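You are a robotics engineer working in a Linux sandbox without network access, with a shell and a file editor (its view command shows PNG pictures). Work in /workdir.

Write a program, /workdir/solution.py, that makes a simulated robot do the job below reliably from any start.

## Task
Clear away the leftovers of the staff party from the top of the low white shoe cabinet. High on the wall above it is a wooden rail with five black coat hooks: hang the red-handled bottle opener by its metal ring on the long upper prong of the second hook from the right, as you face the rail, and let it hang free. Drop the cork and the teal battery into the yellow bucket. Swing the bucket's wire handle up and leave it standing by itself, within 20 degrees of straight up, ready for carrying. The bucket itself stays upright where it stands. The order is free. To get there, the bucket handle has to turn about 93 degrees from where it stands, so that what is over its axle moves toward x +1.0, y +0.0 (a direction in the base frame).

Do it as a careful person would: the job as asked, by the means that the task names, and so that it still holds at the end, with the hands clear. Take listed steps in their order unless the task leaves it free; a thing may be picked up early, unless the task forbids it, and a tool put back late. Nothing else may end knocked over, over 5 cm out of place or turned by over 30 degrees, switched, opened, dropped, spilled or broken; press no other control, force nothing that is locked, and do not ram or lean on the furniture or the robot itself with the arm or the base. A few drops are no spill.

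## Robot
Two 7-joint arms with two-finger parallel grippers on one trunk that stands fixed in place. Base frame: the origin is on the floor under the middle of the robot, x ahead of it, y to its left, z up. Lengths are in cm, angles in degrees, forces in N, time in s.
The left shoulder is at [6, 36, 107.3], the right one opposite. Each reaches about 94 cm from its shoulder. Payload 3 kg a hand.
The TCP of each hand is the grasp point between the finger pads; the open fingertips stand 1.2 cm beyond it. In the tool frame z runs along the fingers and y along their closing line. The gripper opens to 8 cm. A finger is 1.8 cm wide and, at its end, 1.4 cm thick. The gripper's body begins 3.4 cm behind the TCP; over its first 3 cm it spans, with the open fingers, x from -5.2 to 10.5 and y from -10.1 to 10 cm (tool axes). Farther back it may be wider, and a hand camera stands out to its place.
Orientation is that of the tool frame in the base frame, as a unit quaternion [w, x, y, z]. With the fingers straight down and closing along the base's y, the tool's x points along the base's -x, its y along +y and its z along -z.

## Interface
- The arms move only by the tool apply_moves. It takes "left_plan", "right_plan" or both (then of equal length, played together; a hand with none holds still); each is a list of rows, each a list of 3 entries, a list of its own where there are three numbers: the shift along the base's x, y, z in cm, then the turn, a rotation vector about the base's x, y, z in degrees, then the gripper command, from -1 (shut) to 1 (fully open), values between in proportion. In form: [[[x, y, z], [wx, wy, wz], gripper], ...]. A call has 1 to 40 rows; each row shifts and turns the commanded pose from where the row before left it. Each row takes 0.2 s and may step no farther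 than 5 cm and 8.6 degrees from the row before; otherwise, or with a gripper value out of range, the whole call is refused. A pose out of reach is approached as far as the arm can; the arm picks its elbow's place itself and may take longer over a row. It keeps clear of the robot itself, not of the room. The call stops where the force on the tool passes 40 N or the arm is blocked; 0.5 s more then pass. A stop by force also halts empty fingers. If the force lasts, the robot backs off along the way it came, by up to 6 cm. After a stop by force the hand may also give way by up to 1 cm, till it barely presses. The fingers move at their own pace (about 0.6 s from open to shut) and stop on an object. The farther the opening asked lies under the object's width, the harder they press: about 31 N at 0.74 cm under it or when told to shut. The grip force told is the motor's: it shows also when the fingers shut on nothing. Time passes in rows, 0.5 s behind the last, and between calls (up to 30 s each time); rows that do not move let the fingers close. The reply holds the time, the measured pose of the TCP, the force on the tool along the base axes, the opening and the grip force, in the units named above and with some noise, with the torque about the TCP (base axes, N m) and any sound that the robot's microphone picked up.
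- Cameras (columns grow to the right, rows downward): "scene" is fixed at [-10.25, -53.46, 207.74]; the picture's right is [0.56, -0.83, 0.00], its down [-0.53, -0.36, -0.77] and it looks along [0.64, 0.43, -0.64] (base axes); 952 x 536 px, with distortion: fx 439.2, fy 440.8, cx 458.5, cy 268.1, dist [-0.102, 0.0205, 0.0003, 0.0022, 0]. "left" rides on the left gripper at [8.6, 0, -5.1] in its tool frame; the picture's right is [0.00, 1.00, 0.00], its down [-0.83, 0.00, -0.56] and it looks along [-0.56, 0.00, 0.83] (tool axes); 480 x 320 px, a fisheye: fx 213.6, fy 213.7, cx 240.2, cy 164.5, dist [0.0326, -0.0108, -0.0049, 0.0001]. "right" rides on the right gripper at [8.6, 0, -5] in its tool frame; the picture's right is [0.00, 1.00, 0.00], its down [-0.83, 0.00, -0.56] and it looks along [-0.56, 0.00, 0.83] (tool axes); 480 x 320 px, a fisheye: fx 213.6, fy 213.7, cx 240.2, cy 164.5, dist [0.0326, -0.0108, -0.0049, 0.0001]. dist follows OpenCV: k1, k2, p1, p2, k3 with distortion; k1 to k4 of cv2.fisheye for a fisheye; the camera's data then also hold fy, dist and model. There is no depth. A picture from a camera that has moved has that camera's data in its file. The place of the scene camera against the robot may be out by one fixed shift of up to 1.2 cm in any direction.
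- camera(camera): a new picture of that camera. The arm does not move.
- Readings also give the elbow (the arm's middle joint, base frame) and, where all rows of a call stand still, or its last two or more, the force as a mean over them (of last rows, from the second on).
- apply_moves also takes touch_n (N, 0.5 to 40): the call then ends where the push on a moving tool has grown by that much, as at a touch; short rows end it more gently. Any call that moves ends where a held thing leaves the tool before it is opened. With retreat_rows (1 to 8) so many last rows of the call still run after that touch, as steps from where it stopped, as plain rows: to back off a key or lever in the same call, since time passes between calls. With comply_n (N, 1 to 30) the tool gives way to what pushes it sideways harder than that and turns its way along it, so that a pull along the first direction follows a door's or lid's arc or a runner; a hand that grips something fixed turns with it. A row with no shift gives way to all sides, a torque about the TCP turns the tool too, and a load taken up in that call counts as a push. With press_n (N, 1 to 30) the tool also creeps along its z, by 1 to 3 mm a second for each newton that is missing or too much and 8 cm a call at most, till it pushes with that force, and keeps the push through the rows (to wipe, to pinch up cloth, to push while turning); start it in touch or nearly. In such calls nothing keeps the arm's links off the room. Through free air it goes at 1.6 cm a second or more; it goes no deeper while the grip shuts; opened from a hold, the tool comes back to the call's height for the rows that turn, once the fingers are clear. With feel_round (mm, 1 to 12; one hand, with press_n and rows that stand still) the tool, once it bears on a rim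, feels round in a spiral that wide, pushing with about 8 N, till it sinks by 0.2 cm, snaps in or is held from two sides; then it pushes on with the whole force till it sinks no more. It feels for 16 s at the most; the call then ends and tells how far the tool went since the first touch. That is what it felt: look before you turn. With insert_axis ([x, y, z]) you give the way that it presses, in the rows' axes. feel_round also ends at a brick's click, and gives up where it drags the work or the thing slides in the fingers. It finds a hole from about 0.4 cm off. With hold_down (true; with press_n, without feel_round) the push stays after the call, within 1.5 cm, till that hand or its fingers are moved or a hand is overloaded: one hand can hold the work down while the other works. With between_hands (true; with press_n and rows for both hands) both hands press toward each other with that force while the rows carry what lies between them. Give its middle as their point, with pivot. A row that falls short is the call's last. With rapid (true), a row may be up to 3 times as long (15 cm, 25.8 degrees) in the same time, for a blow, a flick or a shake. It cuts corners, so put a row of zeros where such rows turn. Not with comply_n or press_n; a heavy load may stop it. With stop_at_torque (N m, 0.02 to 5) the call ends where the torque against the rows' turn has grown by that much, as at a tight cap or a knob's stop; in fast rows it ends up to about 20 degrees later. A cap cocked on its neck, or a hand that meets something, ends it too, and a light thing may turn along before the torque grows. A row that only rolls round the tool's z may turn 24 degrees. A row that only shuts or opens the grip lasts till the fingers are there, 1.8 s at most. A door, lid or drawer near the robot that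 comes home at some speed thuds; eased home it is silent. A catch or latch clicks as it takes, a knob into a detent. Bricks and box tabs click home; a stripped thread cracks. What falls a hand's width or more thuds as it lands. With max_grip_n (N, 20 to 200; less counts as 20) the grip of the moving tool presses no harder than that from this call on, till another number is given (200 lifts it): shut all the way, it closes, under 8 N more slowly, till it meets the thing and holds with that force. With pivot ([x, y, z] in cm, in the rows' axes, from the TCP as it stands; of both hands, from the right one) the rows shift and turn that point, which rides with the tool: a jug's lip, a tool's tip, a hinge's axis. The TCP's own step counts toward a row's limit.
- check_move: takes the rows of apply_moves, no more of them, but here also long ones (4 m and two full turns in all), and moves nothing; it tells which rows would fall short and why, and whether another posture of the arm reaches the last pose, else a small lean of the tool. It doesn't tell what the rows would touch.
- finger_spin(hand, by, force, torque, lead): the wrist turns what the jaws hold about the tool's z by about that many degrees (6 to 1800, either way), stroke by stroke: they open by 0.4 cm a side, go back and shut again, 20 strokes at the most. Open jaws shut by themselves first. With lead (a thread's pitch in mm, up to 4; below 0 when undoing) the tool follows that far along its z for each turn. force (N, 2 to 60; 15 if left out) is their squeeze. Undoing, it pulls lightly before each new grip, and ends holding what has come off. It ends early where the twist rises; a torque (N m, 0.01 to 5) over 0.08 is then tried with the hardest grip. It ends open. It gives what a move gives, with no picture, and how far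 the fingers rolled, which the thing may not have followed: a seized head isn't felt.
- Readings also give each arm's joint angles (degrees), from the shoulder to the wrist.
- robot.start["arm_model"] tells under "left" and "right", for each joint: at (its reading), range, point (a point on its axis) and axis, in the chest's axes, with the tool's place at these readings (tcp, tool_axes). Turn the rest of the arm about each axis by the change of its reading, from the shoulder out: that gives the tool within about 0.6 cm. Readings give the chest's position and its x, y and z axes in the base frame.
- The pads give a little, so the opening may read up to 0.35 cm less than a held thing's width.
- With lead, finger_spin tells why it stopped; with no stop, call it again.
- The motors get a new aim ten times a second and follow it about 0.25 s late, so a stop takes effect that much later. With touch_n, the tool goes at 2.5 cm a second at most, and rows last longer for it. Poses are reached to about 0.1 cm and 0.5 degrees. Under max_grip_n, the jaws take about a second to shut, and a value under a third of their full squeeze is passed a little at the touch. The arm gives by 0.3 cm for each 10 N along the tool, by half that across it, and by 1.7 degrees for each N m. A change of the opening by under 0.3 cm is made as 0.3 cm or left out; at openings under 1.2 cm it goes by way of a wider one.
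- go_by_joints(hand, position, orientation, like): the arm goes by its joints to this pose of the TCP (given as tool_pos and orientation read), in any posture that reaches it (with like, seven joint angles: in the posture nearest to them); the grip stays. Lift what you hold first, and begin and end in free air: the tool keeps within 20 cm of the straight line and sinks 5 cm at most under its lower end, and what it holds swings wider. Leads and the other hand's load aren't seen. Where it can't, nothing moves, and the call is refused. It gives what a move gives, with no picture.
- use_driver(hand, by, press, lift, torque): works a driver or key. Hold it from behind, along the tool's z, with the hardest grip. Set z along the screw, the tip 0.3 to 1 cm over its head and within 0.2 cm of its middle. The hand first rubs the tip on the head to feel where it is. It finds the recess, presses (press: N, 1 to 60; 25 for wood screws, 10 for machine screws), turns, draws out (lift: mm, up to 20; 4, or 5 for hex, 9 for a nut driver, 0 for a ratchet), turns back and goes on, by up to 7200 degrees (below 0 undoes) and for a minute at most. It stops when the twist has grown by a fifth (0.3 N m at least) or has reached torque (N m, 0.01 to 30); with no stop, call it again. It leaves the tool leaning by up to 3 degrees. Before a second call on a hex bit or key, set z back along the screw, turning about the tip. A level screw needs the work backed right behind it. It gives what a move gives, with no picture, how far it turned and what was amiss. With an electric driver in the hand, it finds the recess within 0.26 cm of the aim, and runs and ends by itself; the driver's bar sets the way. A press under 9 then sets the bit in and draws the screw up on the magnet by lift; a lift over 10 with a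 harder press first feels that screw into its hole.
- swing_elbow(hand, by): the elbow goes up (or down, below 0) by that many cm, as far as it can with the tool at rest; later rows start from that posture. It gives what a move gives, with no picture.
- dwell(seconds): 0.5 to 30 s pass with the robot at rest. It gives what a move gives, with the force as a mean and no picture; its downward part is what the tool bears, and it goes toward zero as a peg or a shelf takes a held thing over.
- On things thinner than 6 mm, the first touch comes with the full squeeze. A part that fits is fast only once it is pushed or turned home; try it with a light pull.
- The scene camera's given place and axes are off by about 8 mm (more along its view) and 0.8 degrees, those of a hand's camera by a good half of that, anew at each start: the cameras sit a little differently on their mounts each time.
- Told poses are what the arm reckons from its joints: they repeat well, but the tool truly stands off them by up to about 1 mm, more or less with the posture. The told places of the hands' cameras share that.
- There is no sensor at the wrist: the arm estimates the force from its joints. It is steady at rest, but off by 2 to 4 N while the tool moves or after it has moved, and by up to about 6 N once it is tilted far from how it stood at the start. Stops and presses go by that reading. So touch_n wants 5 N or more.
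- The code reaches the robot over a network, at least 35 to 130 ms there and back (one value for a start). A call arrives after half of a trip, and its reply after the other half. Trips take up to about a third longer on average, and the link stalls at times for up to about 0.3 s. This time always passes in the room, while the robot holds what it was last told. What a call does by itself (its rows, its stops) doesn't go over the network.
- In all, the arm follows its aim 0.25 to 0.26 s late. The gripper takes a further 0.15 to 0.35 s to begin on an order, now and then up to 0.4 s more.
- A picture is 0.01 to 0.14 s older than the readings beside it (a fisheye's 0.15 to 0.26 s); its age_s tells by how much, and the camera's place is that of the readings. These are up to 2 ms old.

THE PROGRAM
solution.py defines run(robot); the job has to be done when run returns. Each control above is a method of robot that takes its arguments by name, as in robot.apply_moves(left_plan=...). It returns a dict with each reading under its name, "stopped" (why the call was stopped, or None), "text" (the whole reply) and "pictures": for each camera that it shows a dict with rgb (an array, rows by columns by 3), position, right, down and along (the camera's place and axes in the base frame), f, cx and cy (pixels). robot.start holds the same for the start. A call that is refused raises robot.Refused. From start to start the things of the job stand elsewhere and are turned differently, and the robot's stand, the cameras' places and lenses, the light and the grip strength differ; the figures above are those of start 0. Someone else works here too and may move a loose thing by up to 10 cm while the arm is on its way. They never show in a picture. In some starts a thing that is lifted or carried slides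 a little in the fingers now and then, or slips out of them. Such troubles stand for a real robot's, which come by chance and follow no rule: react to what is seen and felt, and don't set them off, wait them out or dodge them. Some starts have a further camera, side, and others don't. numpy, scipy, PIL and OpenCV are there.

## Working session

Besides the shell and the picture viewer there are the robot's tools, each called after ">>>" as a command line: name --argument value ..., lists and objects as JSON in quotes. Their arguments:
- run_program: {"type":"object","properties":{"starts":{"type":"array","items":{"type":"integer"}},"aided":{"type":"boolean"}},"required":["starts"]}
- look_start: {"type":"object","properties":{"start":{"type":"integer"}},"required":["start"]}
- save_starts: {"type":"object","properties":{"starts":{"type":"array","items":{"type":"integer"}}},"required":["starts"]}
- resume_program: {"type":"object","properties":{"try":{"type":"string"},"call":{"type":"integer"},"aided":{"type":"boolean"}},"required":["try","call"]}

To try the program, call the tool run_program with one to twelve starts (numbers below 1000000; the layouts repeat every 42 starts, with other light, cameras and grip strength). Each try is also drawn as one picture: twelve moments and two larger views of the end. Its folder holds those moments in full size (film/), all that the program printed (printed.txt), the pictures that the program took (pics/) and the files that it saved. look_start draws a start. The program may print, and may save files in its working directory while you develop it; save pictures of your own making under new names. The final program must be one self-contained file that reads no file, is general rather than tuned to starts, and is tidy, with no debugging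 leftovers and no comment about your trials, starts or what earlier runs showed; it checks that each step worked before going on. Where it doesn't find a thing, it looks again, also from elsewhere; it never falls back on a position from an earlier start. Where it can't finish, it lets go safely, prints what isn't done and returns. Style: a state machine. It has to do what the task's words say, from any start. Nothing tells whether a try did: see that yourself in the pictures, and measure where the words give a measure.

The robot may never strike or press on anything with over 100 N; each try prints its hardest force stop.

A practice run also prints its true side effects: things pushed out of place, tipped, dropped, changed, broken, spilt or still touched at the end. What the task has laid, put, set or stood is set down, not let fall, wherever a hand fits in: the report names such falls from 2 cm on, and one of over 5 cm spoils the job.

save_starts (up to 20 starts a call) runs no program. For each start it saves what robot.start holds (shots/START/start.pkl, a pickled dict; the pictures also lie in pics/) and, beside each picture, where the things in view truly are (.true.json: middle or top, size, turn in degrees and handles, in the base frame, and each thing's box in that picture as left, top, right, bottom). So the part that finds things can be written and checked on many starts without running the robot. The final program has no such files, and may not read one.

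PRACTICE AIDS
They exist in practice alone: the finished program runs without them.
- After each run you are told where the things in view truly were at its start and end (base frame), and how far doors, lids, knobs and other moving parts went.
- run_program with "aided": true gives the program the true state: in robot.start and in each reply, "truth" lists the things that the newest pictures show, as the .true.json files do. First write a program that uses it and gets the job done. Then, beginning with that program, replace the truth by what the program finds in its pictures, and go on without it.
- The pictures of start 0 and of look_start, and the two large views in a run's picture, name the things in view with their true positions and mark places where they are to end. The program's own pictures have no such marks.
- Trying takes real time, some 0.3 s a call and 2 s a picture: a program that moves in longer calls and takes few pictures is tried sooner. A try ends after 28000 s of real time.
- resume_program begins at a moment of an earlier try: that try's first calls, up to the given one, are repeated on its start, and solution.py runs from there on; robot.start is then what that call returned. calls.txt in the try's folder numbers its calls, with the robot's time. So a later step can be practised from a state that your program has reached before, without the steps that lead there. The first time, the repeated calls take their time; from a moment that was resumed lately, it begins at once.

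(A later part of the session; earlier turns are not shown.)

```bash
cd /workdir; cat src/e_see.py
```

```text
# ---------------------------------------------------------------- seeing

PAD_MIDDLE = np.array([0.15, 4.45, 0.25])    # of the dark pad of an open finger, in tool axes
AROUND = heading(np.arange(0, 360, 15.0))[:, :2]
# Hue, its spread and least strength, from the logarithms of red and blue against green.
COLOURS = {"opener": (2, 18, 0.3), "cork": (48, 17, 0.13), "bucket": (80, 15, 0.23), "battery": (180, 25, 0.18)}


class Picture:
    """A picture of a hand's fisheye camera, with the camera's mounting error taken out."""

    def __init__(self, data, mount=np.zeros(6), white=np.ones(3)):
        told = np.array([data["right"], data["down"], data["along"]])
        self.position = np.array(data["position"]) + mount[:3] @ told
        self.axes = Rotation.from_rotvec(mount[3:]).as_matrix() @ told
        self.focus, self.centre = np.array([data["f"], data["fy"]]), np.array([data["cx"], data["cy"]])
        self.bend = np.r_[np.asarray(data["dist"])[::-1], 1.0]
        self.rgb = cv2.GaussianBlur(data["rgb"].astype(np.float32), (0, 0), 0.7) / np.float32(white)
        self.grey = self.rgb.mean(2)
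        rows, columns = np.indices(self.grey.shape)
        self.pixels = np.stack([columns, rows], -1).astype(float)
        self.lens = np.linalg.norm(self.pixels - self.centre, axis=2) < 228
        self.lens[[0, -1]] = False
        self.inside = self.lens & (rows < 285)      # what the gripper does not cover
        red, green, blue = np.log(np.moveaxis(self.rgb, 2, 0) + 4)
        self.hue = np.degrees(np.arctan2(green - blue, red - green))
        self.strength = np.hypot(green - blue, red - green)

    def hide(self, points, margin):
        """Leaves out the part of the picture that is covered by the body round these points."""
        self.inside &= ~grown(hull_of(self.project(points), self.grey.shape), margin)

    def project(self, points):
        x = (np.asarray(points) - self.position) @ self.axes.T
        r = np.maximum(np.hypot(x[..., 0], x[..., 1]), 1e-9)
        angle = np.arctan2(r, x[..., 2])
        bent = angle * np.polyval(self.bend, np.minimum(angle, 1.3) ** 2)
        return self.centre + self.focus * x[..., :2] * (bent / r)[..., None]

    def ray(self, pixels):
        x = (np.asarray(pixels) - self.centre) / self.focus
        bent = angle = np.maximum(np.linalg.norm(x, axis=-1, keepdims=True), 1e-9)
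        for _ in range(6):
            angle = bent / np.polyval(self.bend, angle ** 2)
        return np.concatenate([x * np.sin(angle) / bent, np.cos(angle)], -1) @ self.axes

    def at_height(self, pixels, z):
        ray = self.ray(pixels)
        return self.position + ray * (z - self.position[2]) / np.minimum(ray[..., 2:], -1e-3)

    def sample(self, image, points):
        """The image's values where the points show (0 outside the picture)."""
        where = self.project(points).astype(np.float32)
        flat = where.reshape(-1, where.shape[-2], 2)
        values = cv2.remap(image.astype(np.float32), flat[..., 0], flat[..., 1], cv2.INTER_LINEAR)
        return values.reshape(where.shape[:-1])

    def mask(self, name, hidden=False):
        hue, spread, least = COLOURS[name]
        coloured = (np.abs((self.hue - hue + 180) % 360 - 180) < spread) & (self.strength > least)
        return coloured & (self.lens if hidden else self.inside)


def disc(radius):
    return cv2.getStructuringElement(cv2.MORPH_ELLIPSE, (2 * radius + 1, 2 * radius + 1))


def grown(mask, radius):
    return cv2.dilate(mask.astype(np.uint8), disc(radius)) > 0


def without_specks(mask, radius):
    return cv2.morphologyEx(mask.astype(np.uint8), cv2.MORPH_OPEN, disc(radius)) > 0


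def hull_of(pixels, shape):
    return cv2.fillConvexPoly(np.zeros(shape, np.uint8), cv2.convexHull(np.int32(pixels)), 1) > 0


def blobs(mask, least, join=0):
    """The mask's connected parts, largest first; parts less than join pixels apart are one."""
    count, labels = cv2.connectedComponents((grown(mask, join) if join else mask).astype(np.uint8))
    sizes = np.bincount(labels[mask], minlength=count)
    return [mask & (labels == i) for i in np.argsort(-sizes)[:12] if i and sizes[i] >= least]


def white_of(data):
    """The camera's colour cast, from the brighter, paler pixels."""
    rgb = data["rgb"].reshape(-1, 3).astype(float)
    rgb = rgb[(rgb.sum(1) > np.median(rgb.sum(1))) & (rgb.min(1) > 0.45 * rgb.max(1)) & (rgb.max(1) < 250)]
    return np.median(rgb / rgb.mean(1, keepdims=True), 0)


def find_pads(picture, expected):
    """The middles of the two dark finger pads, in pixels, or None."""
    found, smooth = [], cv2.blur(picture.grey, (11, 11))
    for guess in expected:
        near = np.linalg.norm(picture.pixels - guess, axis=2)
        dark, pale = smooth[near < 28].min(), np.percentile(picture.grey[near < 55], 50)
        mask = (picture.grey < dark + min(0.45 * (pale - dark), 0.9 * dark + 8)) & (near < 60)
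        pads = blobs(without_specks(mask, 4), 650)
        if not pads or pads[0].sum() > 2000:
            return None
        found.append(picture.pixels[pads[0]].mean(0))
    return np.array(found)


def find_mount(data, p, rot):
    """How the camera sits on its hand (shift and turn), from the open fingers' pads, or None."""
    pads = p + (PAD_MIDDLE * [[1, -1, 1], [1, 1, 1]]) @ rot.T
    picture = Picture(data)
    seen = find_pads(picture, picture.project(pads))
    if seen is None:
        return None
    told, place = picture.axes, picture.position
    spread = np.r_[[0.3] * 3, [0.005] * 3]

    def misfit(scaled):
        mount = scaled * spread
        picture.position = place + mount[:3] @ told
        picture.axes = Rotation.from_rotvec(mount[3:]).as_matrix() @ told
        return np.r_[(picture.project(pads) - seen).ravel() / 0.3, scaled]

    fit = least_squares(misfit, np.zeros(6))
    return fit.x * spread if fit.cost < 15 else None


def outline(picture, blob, field=None):
    """How far the blob extends in each direction, and where that is not the picture's edge."""
    pixels = picture.pixels[blob]
    reach = pixels @ AROUND.T
    ends = pixels[reach.argmax(0)].astype(int)
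    cut = grown(~(picture.inside if field is None else field), 2)
    return picture, reach.max(0) + 0.4, ~cut[ends[:, 1], ends[:, 0]]


def fit_outline(outlines, shape, guess):
    """Fits shape(values), the points of a convex body, to outlines; gives values and misfit."""

    def misfit(values):
        points = shape(values[:-1])
        return np.concatenate([((picture.project(points) @ AROUND.T).max(0) + values[-1] - reach)[free]
                               for picture, reach, free in outlines] + [1.5 * values[-1:]])

    fit = least_squares(misfit, np.r_[guess, 0.0], loss="soft_l1", x_scale="jac", max_nfev=40)
    return fit.x[:-1], np.mean(np.abs(fit.fun))


def bucket_blobs(picture, least=900):
    """The largest yellow blob, if there is one."""
    return blobs(without_specks(picture.mask("bucket"), 2), least, 3)[:1]


def find_bucket(pictures):
    """The middle of the bucket's foot, or None."""
    cone = np.vstack([circle(FOOT_RADIUS, 0, 48), circle(RIM_RADIUS, RIM_HEIGHT - 1.0, 48),
                      circle(RIM_RADIUS - 0.2, RIM_HEIGHT, 48)]) + TOP * UP
    seen = [(picture, blob) for picture in pictures for blob in bucket_blobs(picture)]
    if not seen:
        return None
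    picture, blob = max(seen, key=lambda entry: entry[1].sum())
    guess = picture.at_height(picture.pixels[blob].mean(0), TOP + 0.7 * RIM_HEIGHT)[:2]
    place, misfit = fit_outline([outline(*entry) for entry in seen], lambda v: cone + np.r_[v, 0], guess)
    return np.r_[place, TOP] if misfit < 4 else None


def find_cabinet(pictures, bucket, known=None):
    """Fits the cabinet's top, on which the bucket stands, to the edges in the pictures."""
    cell, half = 0.25, 85
    ticks = np.arange(-half, half, cell)
    plane = bucket + np.stack([*np.meshgrid(ticks, ticks), np.zeros((len(ticks),) * 2)], -1)
    views = [(np.log(picture.sample(picture.grey, plane) + 8),
              picture.sample(picture.inside & ~grown(picture.mask("bucket"), 6), plane) > 0.99)
             for picture in pictures]
    depth, width = CABINET
    along, across = np.linspace(-width / 2 + 1, width / 2 - 1, 37), np.linspace(1 - depth, -1, 20)
    edge = np.array([(-depth, v, 1, 0) for v in along] + [(0, v, -1, 0) for v in along]
                    + [(u, side * width / 2, 0, -side) for u in across for side in (-1, 1)])

    def scorer(blur):
        """Scores places (x, y, yaw) by how much brighter it is inside the edges than outside."""
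        slopes = np.zeros((2, *plane.shape[:2]), np.float32)
        for view, valid in views:
            view, valid = cv2.GaussianBlur(view, (0, 0), blur / cell), ~grown(~valid, int(2 * blur / cell))
            slope = np.array(np.gradient(view, cell)[::-1]) * blur
            slopes += valid * slope / (np.linalg.norm(slope, axis=0) + 0.05)

        def score(places):
            axes = turn(UP, places[:, 2])[:, :2, :2].transpose(0, 2, 1)
            where = np.float32((edge[:, :2] @ axes + places[:, None, :2] - bucket[:2] + half) / cell)
            seen = [cv2.remap(s, where[..., 0], where[..., 1], cv2.INTER_LINEAR) for s in slopes]
            return np.sum(np.stack(seen, -1) * (edge[:, 2:] @ axes), -1).mean(1)

        return score

    if known is None:
        u, v, yaw = grid(np.arange(10, 21, 1.5), np.arange(-28, 29, 1.5), np.arange(-90, 91, 2)).T
        places = np.column_stack([(bucket + u[:, None] * heading(yaw) + v[:, None] * heading(yaw + 90))[:, :2], yaw])
        best = places[scorer(1.0)(places).argmax()]
    else:
        best = np.r_[known.origin[:2], known.yaw]
    for blur in (0.7, 0.35):
        score = scorer(blur)
        fit = minimize(lambda place: -score(place[None])[0], best, method="Nelder-Mead",
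                       options={"initial_simplex": best + np.vstack([np.zeros(3), 0.6 * np.eye(3)]), "xatol": 0.02})
        best = fit.x
    return Room(*best) if -fit.fun > 0.2 else None


def body_points(name):
    """Points on the coloured part of a thing, in its own axes."""
    if name == "opener":
        rings = HANDLE
    else:
        radius, length = CYLINDERS[name]
        rings = ((-length / 2, radius), (length / 2, radius))
    return np.vstack([np.roll(circle(radius, x, 20), 1, axis=1) for x, radius in rings])


def resting(name, standing, values):
    """The thing as it stands or lies on the cabinet at x, y (and yaw, if it lies)."""
    if name == "opener":
        return Thing(name, [*values[:2], TOP + OPENER_HEIGHT], turn(UP, values[2]) @ turn([0, 1, 0], OPENER_SLOPE))
    radius, length = CYLINDERS[name]
    if standing:
        return Thing(name, [*values[:2], TOP + length / 2], frame(np.array([1.0, 0, 0]), UP))
    return Thing(name, [*values[:2], TOP + radius], turn(UP, values[2]))


def thing_blob(picture, room, name):
    """The solid blob of the thing's colour on the cabinet that is most like it, or None."""
    radius, length = CYLINDERS.get(name, (1.0, 8.7))
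    mask = picture.mask(name)
    if name == "cork":
        for bucket in bucket_blobs(picture, 2500):
            mask &= ~grown(hull_of(picture.pixels[bucket], mask.shape), 3)
        mask = without_specks(mask, 1)
    best, most = None, 0.0
    for blob in blobs(mask, 12, 1):
        place = picture.at_height(picture.pixels[blob].mean(0), TOP + 1.5)
        area = 2.2 * radius * length * (picture.focus[0] / np.linalg.norm(place - picture.position)) ** 2
        fit = min(blob.sum() / area, area / blob.sum())
        solid = blob.sum() / hull_of(picture.pixels[blob], mask.shape).sum()
        likeness = np.median(picture.strength[blob]) * solid * np.sqrt(fit)
        if room.on_top(place, 1.5) and fit > 0.28 and solid > 0.78 and likeness > most:
            best, most = blob, likeness
    return best


def find_thing(pictures, room, name, expected=None):
    """The cork, battery or opener on the cabinet, or None; expected settles close calls."""
    seen = [(picture, thing_blob(picture, room, name)) for picture in pictures]
    seen = [(picture, blob, picture.at_height(picture.pixels[blob].mean(0), TOP + 1.5))
            for picture, blob in seen if blob is not None]
    if not seen:
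        return None
    middle = seen[-1][2]
    outlines = [outline(picture, blob) for picture, blob, place in seen if np.linalg.norm(place - middle) < 3]
    points = body_points(name)
    if name == "opener":
        starts = [(False, np.r_[(middle + 2.8 * heading(yaw))[:2], yaw]) for yaw in range(0, 360, 60)]
    else:
        starts = [(True, middle[:2])] + [(False, np.r_[middle[:2], yaw]) for yaw in (0, 60, 120)]
    fits = []
    for standing, guess in starts:
        def shape(values):
            thing = resting(name, standing, values)
            return thing.centre + points @ thing.axes.T

        values, misfit = fit_outline(outlines, shape, guess)
        thing = resting(name, standing, values)
        if expected and name != "opener" and thing.along @ expected.along < 0:
            thing = resting(name, standing, np.r_[values[:2], bearing(-thing.along)])
        likely = expected is not None and thing.along @ expected.along > 0.8
        fits.append((misfit * (0.8 if likely else 1.0), misfit, thing))
    _, misfit, thing = min(fits, key=lambda fit: fit[0])
    return thing if misfit < 0.35 * seen[-1][0].focus[0] / np.linalg.norm(middle - seen[-1][0].position) + 0.6 else None


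def shows_in_bucket(picture, room, name):
    """Whether a spot on the bucket's bottom is bluer (battery) or browner (cork) than the rest."""
    x, y = np.meshgrid(*[np.arange(-12, 12, 0.2)] * 2)
    bottom = np.hypot(x, y) < FOOT_RADIUS
    plane = room.bucket + np.stack([x, y, np.full_like(x, 1.5)], -1)
    red, green, blue = (cv2.GaussianBlur(np.log(picture.sample(channel, plane) + 4), (0, 0), 2)[bottom]
                        for channel in np.moveaxis(picture.rgb, 2, 0))
    redder, yellower = (tint - np.median(tint) for tint in (red - green, green - blue))
    if name == "battery":
        return bool(np.any((redder < -0.25) & (yellower < -0.15)))
    return bool(np.any((redder > 0) & (yellower < 0.1) & (redder - 0.45 * yellower > 0.145)))


def shows_on_hook(picture, room, tip):
    """Whether the red handle hangs down from where the bend of this prong would hold it."""
    for blob in blobs(picture.mask("opener"), 250, 2):
        rays = picture.ray(picture.pixels[blob])
        depth = (tip + room.ahead - picture.position) @ room.ahead / np.maximum(rays @ room.ahead, 0.05)
        points = picture.position + depth[:, None] * rays - tip
        top = points[points[:, 2] > points[:, 2].max() - 0.7].mean(0)
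        if abs(top @ room.left) < 2.5 and -9.2 < top[2] < -4 and np.ptp(points[:, 2]) > 6:
            return True
    return False


def opener_wire():
    """The opener as a bent wire: points along it, its direction and its radius at each."""
    x = np.linspace(-3.2, 1.6, 14)
    wire = [(along, 0, 0, 1, 0, 0, np.interp(along, *np.transpose(HANDLE))) for along in x]
    for side in (-1, 1):
        corners = np.pad(RING_SIDE, ((0, 0), (0, 1))) * [1, side, 1]
        for a, b in zip(corners, corners[1:]):
            count = int(np.linalg.norm(b - a) / 0.3)
            wire += [(*(a + (b - a) * (i + 0.5) / count), *unit(b - a), RING_BAR) for i in range(count)]
    wire = np.array(wire)
    return wire[:, :3], wire[:, 3:6], wire[:, 6:]


def find_held_opener(picture, p, rot, expected):
    """The opener between the fingers, in tool axes, or None; it may have slid or swung there."""
    seen = blobs(picture.mask("opener", hidden=True), 1500, 2)
    if not seen:
        return None
    # The handle's far end gives one line of sight; the edges of handle and ring give the rest.
    pixels = picture.pixels[seen[0]]
    end = pixels[pixels[:, 1] < pixels[:, 1].min() + 6].mean(0) - [0, 3]
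    eye, sight = (picture.position - p) @ rot, picture.ray(end) @ rot
    points, ways, radii = opener_wire()
    shade = picture.rgb / (cv2.blur(picture.grey, (41, 41)) + 25)[..., None]
    slopes = [cv2.Sobel(shade, cv2.CV_32F, *order) / 8 for order in ((1, 0), (0, 1))]

    def poses(values):
        """Depth of the handle's end, its slips along and across, pitch, yaw and roll."""
        depth, along, across, pitch, yaw, roll = values.T
        axes = turn([0, 1, 0], pitch) @ expected.axes @ turn(UP, yaw) @ turn([1, 0, 0], roll)
        centre = eye + depth[:, None] * sight + (along - HANDLE[-1][0])[:, None] * axes[:, :, 0]
        return centre + across[:, None] * [0, 1, 0], axes

    def score(values):
        centre, axes = poses(values)
        middle = centre[:, None] + points @ axes.transpose(0, 2, 1)
        out = radii * unit(np.cross(ways @ axes.transpose(0, 2, 1), middle - eye))
        edges = [np.float32(picture.project(p + (middle + side * out) @ rot.T)) for side in (-1, 1)]
        normal, total = unit(edges[1] - edges[0]), 0
        for edge in edges:
            across = sum(cv2.remap(slope, edge[..., 0], edge[..., 1], cv2.INTER_LINEAR) * normal[..., i, None]
                         for i, slope in enumerate(slopes))
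            total += np.sqrt(np.linalg.norm(across, axis=-1)).mean(1)
        gripped = centre - axes[:, :, 0] * np.sum(centre * axes[:, :, 0], 1, keepdims=True)
        return total - 0.1 * np.maximum(0, np.linalg.norm(gripped, axis=1) - 1.3) ** 2 - 0.3 * gripped[:, 1] ** 2

    random = np.random.default_rng(0)
    values = random.uniform([6, -0.4, -0.1, -55, -3, -35], [14, 0.4, 0.1, 25, 3, 35], (6000, 6))
    spread, chance = np.array([0.3, 0.12, 0.05, 4, 1, 8]), np.percentile(score(values[:500]), 70)
    for _ in range(12):
        best = values[np.argsort(-score(values))[:30]]
        values = np.vstack([best, np.repeat(best, 25, 0) + spread * random.normal(size=(750, 6))])
        spread *= 0.78
    centre, axes = poses(best[:1])
    return Thing("opener", centre[0], axes[0]) if score(best[:1])[0] > 1.5 * chance else None


def prong_tips(picture, room):
    """Where the black prongs that stand out against the wall end, on the plane of their tips."""
    cell = 0.08
    v, z = np.meshgrid(np.arange(-55, 55, cell), np.arange(picture.position[2], picture.position[2] + 45, cell))
    plane = room.place(np.stack([np.full_like(v, WALL_GAP - PRONG_STANDOFF), v, z], -1))
    grey, valid = picture.sample(picture.grey, plane), picture.sample(picture.inside, plane) > 0.99
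    wall = cv2.morphologyEx(grey, cv2.MORPH_CLOSE, np.ones((1, int(2.4 / cell)), np.uint8))
    bars = (grey < 0.62 * wall) & (wall > 0.55 * np.median(grey[valid]))
    count, labels, stats, _ = cv2.connectedComponentsWithStats(bars.astype(np.uint8))
    tips = []
    for i, (_, bottom, _, height, _) in enumerate(stats):
        if i and height * cell > 1.2:
            row = bottom + height - 1 - int(PRONG_RADIUS / cell)
            column = int(np.flatnonzero(labels[row] == i).mean() + 0.5)
            beyond = np.s_[row + 10:row + 18, max(column - 8, 0):column + 9]
            if valid[beyond].size and valid[beyond].all() and grey[beyond].min() > 0.65 * wall[row, column]:
                tips.append(plane[row, column])
    return np.reshape(tips, (-1, 3))


def row_of_five(tips, room):
    """The five tips that stand evenly in a level row, from right to left, or None."""
    for tip in tips:
        row = tips[np.abs(tips[:, 2] - tip[2]) < 1.5]
        row = row[np.argsort(room.local(row)[:, 1])]
        if len(row) == 5 and np.ptp(np.linalg.norm(np.diff(row, axis=0), axis=1)) < 2:
            return row
    return None


def crossing(sights):
    """The point nearest to the lines of sight (pairs of points) and its worst distance from one."""
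    eyes, targets = np.array(sights).transpose(1, 0, 2)
    ways = unit(targets - eyes)
    across = np.eye(3) - ways[:, :, None] * ways[:, None]
    point = np.linalg.solve(across.sum(0), np.einsum("nij,nj->i", across, eyes))
    return point, np.linalg.norm(np.einsum("nij,nj->ni", across, point - eyes), axis=1).max()


def find_bail(picture, room, ways, angles):
    """The way (bearing) and angle of the handle whose white grip shows against the bucket."""
    way, angle = grid(ways, angles).T
    out = np.sin(np.radians(angle))[:, None] * heading(way) + np.cos(np.radians(angle))[:, None] * UP
    middle, axle = room.bail_point(0, 0) + BAIL_RADIUS * out, heading(way + 90)
    side = unit(np.cross(axle, middle - picture.position))

    def yellow(along, across):
        points = middle[:, None] + np.array(along)[:, None] * axle[:, None] + across * side[:, None]
        return picture.sample(cv2.blur(np.float32(picture.mask("bucket")), (3, 3)), points).mean(1)

    along = np.linspace(-4, 4, 9)
    score = (np.minimum(yellow(along, -1.6), yellow(along, 1.6))
             - np.mean([yellow(np.linspace(-4.8, 4.8, 13), across) for across in (-0.7, 0, 0.7)], 0))
    best = score > score.max() - 0.03
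    return (way[best].mean(), angle[best].mean()) if score.max() > 0.5 else None


class Eyes:
    """Takes pictures with the hands' cameras, from places that it picks itself."""

    def __init__(self, body):
        self.body = body
        first = body.readings["pictures"]
        self.white = {hand: white_of(first[hand]) for hand in HANDS}
        self.mount = dict.fromkeys(HANDS)
        self.first = [self.develop(hand, first[hand]) for hand in HANDS]
        p, rot = body.pose(HANDS[0])
        told = Picture(first[HANDS[0]])
        self.place, self.axes = (told.position - p) @ rot, told.axes @ rot      # in tool axes

    def develop(self, hand, data):
        (p, rot), width = self.body.pose(hand), self.body.width(hand)
        if self.mount[hand] is None and width > 7.9:
            self.mount[hand] = find_mount(data, p, rot)
        picture = Picture(data, np.zeros(6) if self.mount[hand] is None else self.mount[hand], self.white[hand])
        for finger in np.split(hand_balls(width)[:FINGER_BALLS, :3], 2):
            picture.hide(p + finger @ rot.T, 12)
        return picture

    def snap(self, hand):
        """A picture from where the hand is, once it has come to rest."""
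        self.body.call(self.body.robot.dwell, seconds=0.5)
        self.body.call(self.body.robot.camera, camera=hand)
        return self.develop(hand, self.body.readings["pictures"][hand])

    def look(self, target, azimuth, elevation, distance, roll=(0, 180), hand=None):
        """A picture of the target; each of the view's figures is a wish and its leeway.

        The azimuth counts from the room's u axis. With roll 0 the picture's top is up.
        """
        body, room = self.body, self.body.room
        wish, leeway = np.array([azimuth, elevation, distance, roll], float).T
        weight = 2.0 * (leeway < 180)
        # A held opener covers the middle of the picture, so the camera then looks past the target.
        axes = turn([0, 1, 0], 25 * bool(body.held and body.held.name == "opener")) @ self.axes

        def make(values):
            azimuth, elevation, distance, roll = values.T
            slope = np.radians(elevation)[:, None]
            along = np.cos(slope) * heading(room.yaw + azimuth) + np.sin(slope) * UP
            rot = frame(along, heading(room.yaw + azimuth - 90)) @ turn(UP, roll) @ axes
            camera = target - distance[:, None] * along
            sight = np.linspace(camera, target - 6 * along, 10)
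            blocked = np.maximum(0, 3 - room.distance(sight, ("cabinet", "rail", "hollow", "bail")).min(0))
            return camera - rot @ self.place, rot, ((values - wish) / leeway) ** 2 @ weight + 3 * blocked

        family, rules = (make, wish - leeway, wish + leeway), {"need": 2.0, "want": 5.0, "count": 2000}
        plan = body.search(hand, *family, **rules) if hand else body.search_both(*family, **rules)
        if plan is None:
            raise Trouble("no place to look from")
        body.travel(plan.hand, plan.q)
        return self.snap(plan.hand)
```

```bash
cd /workdir; cat src/f_plans.py
```

```text
# ---------------------------------------------------------------- families of poses
# Each is a function from values to poses and their costs, with the values' low and high ends.

DOWN = np.diag([-1.0, 1.0, -1.0])       # fingers down, closing along y, camera toward -x
RAKE_STROKE = 4.5                       # how far one push takes a thing


def tool_axes(yaw, lean, pitch):
    """Fingers down, camera toward yaw; pitch tips them that way, lean tilts their closing line."""
    return turn(UP, yaw + 180) @ turn([1, 0, 0], lean) @ turn([0, 1, 0], pitch) @ DOWN


def cylinder_grasps(thing, endwise=False):
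    """Grasps across the cork or the battery, standing or lying."""
    radius, length = CYLINDERS[thing.name]

    def make(values):
        yaw, lean, pitch, depth, short = values.T
        cost = (lean / 14) ** 2 + (pitch / 50) ** 2 + (short / 0.6) ** 2
        if thing.standing():
            point = thing.centre + (length / 2 - depth)[:, None] * UP
            cost += np.maximum(0, 1.5 + radius * np.abs(np.radians(lean)) - depth) ** 2 * 1.5
        else:
            yaw = bearing(thing.along) + 180 * (yaw > 0) + 90 * endwise
            point = thing.centre + (depth - 1.2)[:, None] * thing.along * (not endwise) + 0.3 * UP
            cost += (depth - 1.2) ** 2 + (lean / 4) ** 2 * endwise
        rot = tool_axes(yaw, lean, pitch)
        return point - short[:, None] * rot[:, :, 2], rot, cost

    return make, (-180, -22, -65, 0.4, 0), (180, 22, 65, 2.0, 0.8)


def endwise_grasps(thing):
    """Grasps on both ends of a lying cork or battery, as when it has rolled against something."""
    return cylinder_grasps(thing, endwise=True)


def opener_grasps(thing, ranges, weight):
    """Grasps on the opener's handle: flip, lean, pitch, place along it, height over its axis."""

    def make(values):
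        flip, lean, pitch, along, lift = values.T
        rot = tool_axes(bearing(thing.along) + 180 * (flip > 0), lean, pitch)
        point = thing.centre + along[:, None] * thing.along + lift[:, None] * UP
        return point, rot, (lean / 10) ** 2 + (lift / 0.7) ** 2 + weight(pitch, along)

    return (make, *np.array(ranges).T)


def any_opener_grasp(thing):
    return opener_grasps(thing, [(-1, 1), (-15, 15), (-45, 45), (-4.5, -0.5), (0.2, 0.85)],
                         lambda pitch, along: (pitch / 35) ** 2 + ((along + 2.5) / 2.5) ** 2)


def hanging_grasp(thing, tilt=34, place=-4.4):
    """The ring stands out ahead of the fingers, before the hand's camera."""
    return opener_grasps(thing, [(-1, -1), (-3, 3), (tilt - 4, tilt + 4), (place - 0.2, place + 0.2), (0.5, 0.8)],
                         lambda pitch, along: ((pitch - tilt) / 5) ** 2)


def raking_grasp(thing):
    """A grasp for hanging in which the ring stands out farther."""
    return hanging_grasp(thing, 47, -5.4)


def laying_places(room, rest, held, shoulder):
    """Poses that put a thing, held like this, on a free part of the cabinet as it rested before."""

    def make(values):
        u, v, spin = values.T
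        axes = turn(UP, spin) @ rest.axes
        centre = room.place(np.column_stack([u, v, np.full_like(u, rest.centre[2])]))
        points = centre[:, None] + np.linspace(-7, 7, 5)[:, None] * axes[:, None, :, 0]
        cramped = np.maximum(0, 1 - room.distance(points, ("cabinet",)).min(1) / 8)
        far = np.linalg.norm((centre - shoulder)[:, :2], axis=1) / 62
        rot = axes @ held.axes.T
        return centre - rot @ held.centre, rot, 20 * cramped ** 2 + far ** 4 + BARRED * ~room.on_top(points, -3).all(1)

    return make, (-CABINET[0], -CABINET[1] / 2, -180), (0, CABINET[1] / 2, 180)


def dropping_places(room):
    """Poses in or over the bucket's mouth; the deeper and the nearer to its middle the better."""

    def make(values):
        yaw, lean, pitch, side, off, depth = values.T
        p = room.bucket + off[:, None] * heading(side) + (RIM_HEIGHT - depth)[:, None] * UP
        return p, tool_axes(yaw, lean, pitch), (off / 6) ** 2 + ((9 - depth) / 7) ** 2 + (pitch / 60) ** 2

    return make, (-180, -20, -60, -180, 0, -3), (180, 20, 60, 180, 8, 9)


def threading_poses(room, ring_at, held):
    """Poses that bring the held opener's ring to a point of the prong, across it."""

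    def make(values):
        yaw, rise, roll = values.T
        axes = turn(UP, room.yaw + yaw) @ turn([0, 1, 0], -rise) @ turn([1, 0, 0], roll)
        rot = axes @ held.axes.T
        askew = np.degrees(np.arccos(axes[:, :, 2] @ prong_way(room)))
        cost = (askew / 14) ** 2 + (yaw / 25) ** 2 + ((rise - 55) / 10) ** 2
        return ring_at - rot @ (held.centre + RING * held.along), rot, cost

    return make, (-40, 35, -35), (40, 66, 35)


def dragging_poses(room, thing):
    """Poses that set the lower one of the open fingers into the opener's ring, and a way to pull."""
    balls = hand_balls(8)
    butt, ferrule = (thing.centre + along * thing.along for along, _ in (HANDLE[1], HANDLE[-1]))

    def make(values):
        yaw, lean, pitch, veer, pull = values.T
        rot = tool_axes(yaw, lean, pitch)
        finger = 0.6 * rot[:, :, 2] - 4.7 * np.sign(rot[:, 2:, 1]) * rot[:, :, 1]
        height = TOP + 0.3 + np.abs(rot[:, 2]) @ [0.9, 0.7, 0.6]
        p = (thing.ring() - 0.25 * thing.along) * [1, 1, 0] + height[:, None] * UP - finger
        gap = segment_distance(p[:, None] + balls[:, :3] @ rot.transpose(0, 2, 1), butt, ferrule) - balls[:, 3]
        cost = ((np.abs(lean) - 5) / 3) ** 2 + (pitch / 50) ** 2 + (veer / 35) ** 2
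        end = thing.ring() - pull[:, None] * heading(room.yaw + veer)
        return p, rot, cost + 20 * np.maximum(0, 2 - gap.min(1)) + (12 - pull) / 2 + BARRED * ~room.on_top(end, -7)

    return make, (-180, -10, -30, -50, 4), (180, 10, 48, 50, 12)


def raking_poses(room, thing, held, shoulder):
    """Poses that set the held opener's ring behind a cylinder, and a way to push it toward easy reach."""
    wire, _, radii = opener_wire()
    wire, radii = wire[::2] - [RING, 0, 0], radii[::2]
    foot, balls, skip = thing.centre * [1, 1, 0], thing.balls(), ("cabinet", thing.name)
    places = room.place(grid(np.arange(-22, -9, 2.0), np.arange(-28, 29, 2.0), [TOP + 2]))
    places = places[room.distance(places, skip) > 9]
    goal = places[np.linalg.norm(places - shoulder, axis=1).argmin()]

    def make(values):
        way, yaw, dip, roll, aside, gap = values.T
        # In axes whose x is the way of the push: how far the opener goes until it touches, and where.
        onward, axes = turn(UP, way), turn(UP, yaw) @ turn([0, 1, 0], dip) @ turn([1, 0, 0], roll)
        points = wire @ axes.transpose(0, 2, 1)
        ring = np.column_stack([np.zeros_like(gap), aside, TOP + 0.95 - points[..., 2].min(1)])
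        points += ring[:, None]
        x, y, z = np.moveaxis(((balls[:, :3] - foot) @ onward)[:, None] - points[:, :, None], -1, 0)
        span, rows, cost, runs = radii + balls[:, 3], np.arange(len(values)), 0, []
        for error in (-0.5, 0, 0.5):
            square = span ** 2 - (y + error) ** 2 - z ** 2
            run = np.where(square > 0, x - np.sqrt(np.abs(square)), 50).reshape(len(values), -1)
            i, j = np.divmod(run.argmin(1), len(balls))
            runs.append(run.min(1))
            glancing = np.abs(y[rows, i, j] + error) / span[i, j]
            toppling = np.maximum(0, points[rows, i, 2] - TOP - 1.6)
            cost += (glancing / 0.55) ** 2 + (toppling / 0.5) ** 2 + BARRED * (runs[-1] == 50)
        ring[:, 0] = np.min(runs, 0) - gap
        axes = onward @ axes
        rot = axes @ held.axes.T
        end = thing.centre + RAKE_STROKE * heading(way)
        gain = np.linalg.norm(thing.centre - goal) - np.linalg.norm(end - goal, axis=1)
        stuck = (room.distance(end, skip) < min(room.distance(thing.centre, skip), 3.0)) | (gain < 0.3)
        cost += 1.5 * (RAKE_STROKE - gain) + (1.5 - gap) ** 2 + BARRED * (stuck | (room.from_brink(end) < 7))
        return foot + np.einsum("nij,nj->ni", onward, ring) - rot @ held.ring(), rot, cost

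    return make, (-180, -180, -5, -180, -2, 0.35), (180, 180, 90, 180, 2, 1.5)


def swinging_poses(room, angles, values):
    """Poses in which the flat side of the shut fingers bears on the handle's grip at these angles."""
    first_pitch, last_pitch, yaw, flip = np.transpose(values)
    pitch = first_pitch + np.clip(1 - angles / BAIL_REST, 0, 1) * (last_pitch - first_pitch)
    rot = tool_axes(bearing(-room.bail_way), 0 * pitch, 90 - pitch)
    # Until they are over the rim, the fingertips may pass the grip by little only.
    beyond = np.interp(pitch, (20, 50), (0.75, 1.6)) + np.interp(angles, (55, 70), (1.0, 0.0))
    beyond = np.minimum(beyond, 1.6) - 1.2 * np.abs(np.sin(np.radians(yaw)))
    tip = room.bail_point(angles) - 2.0 * rot[..., 0] + beyond[..., None] * rot[..., 2]
    rot = rot @ turn([1, 0, 0], yaw) @ turn(UP, 180.0 * (flip > 0))
    return tip - 1.2 * rot[..., 2], rot


def swings(room, first_angle):
    """Ways to swing the handle up, each given by its first pose."""

    def make(values):
        cost = ((values[:, :3] - [28, 70, 0]) / [18, 18, 18]) ** 2
        return (*swinging_poses(room, np.full(len(values), first_angle), values), cost.sum(1))

    return make, (5, 50, -40, -1), (58, 95, 40, 1)


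def prong_way(room):
    """From the prong's bend toward its tip."""
    return np.sin(np.radians(PRONG_SLOPE)) * UP - np.cos(np.radians(PRONG_SLOPE)) * room.ahead
```

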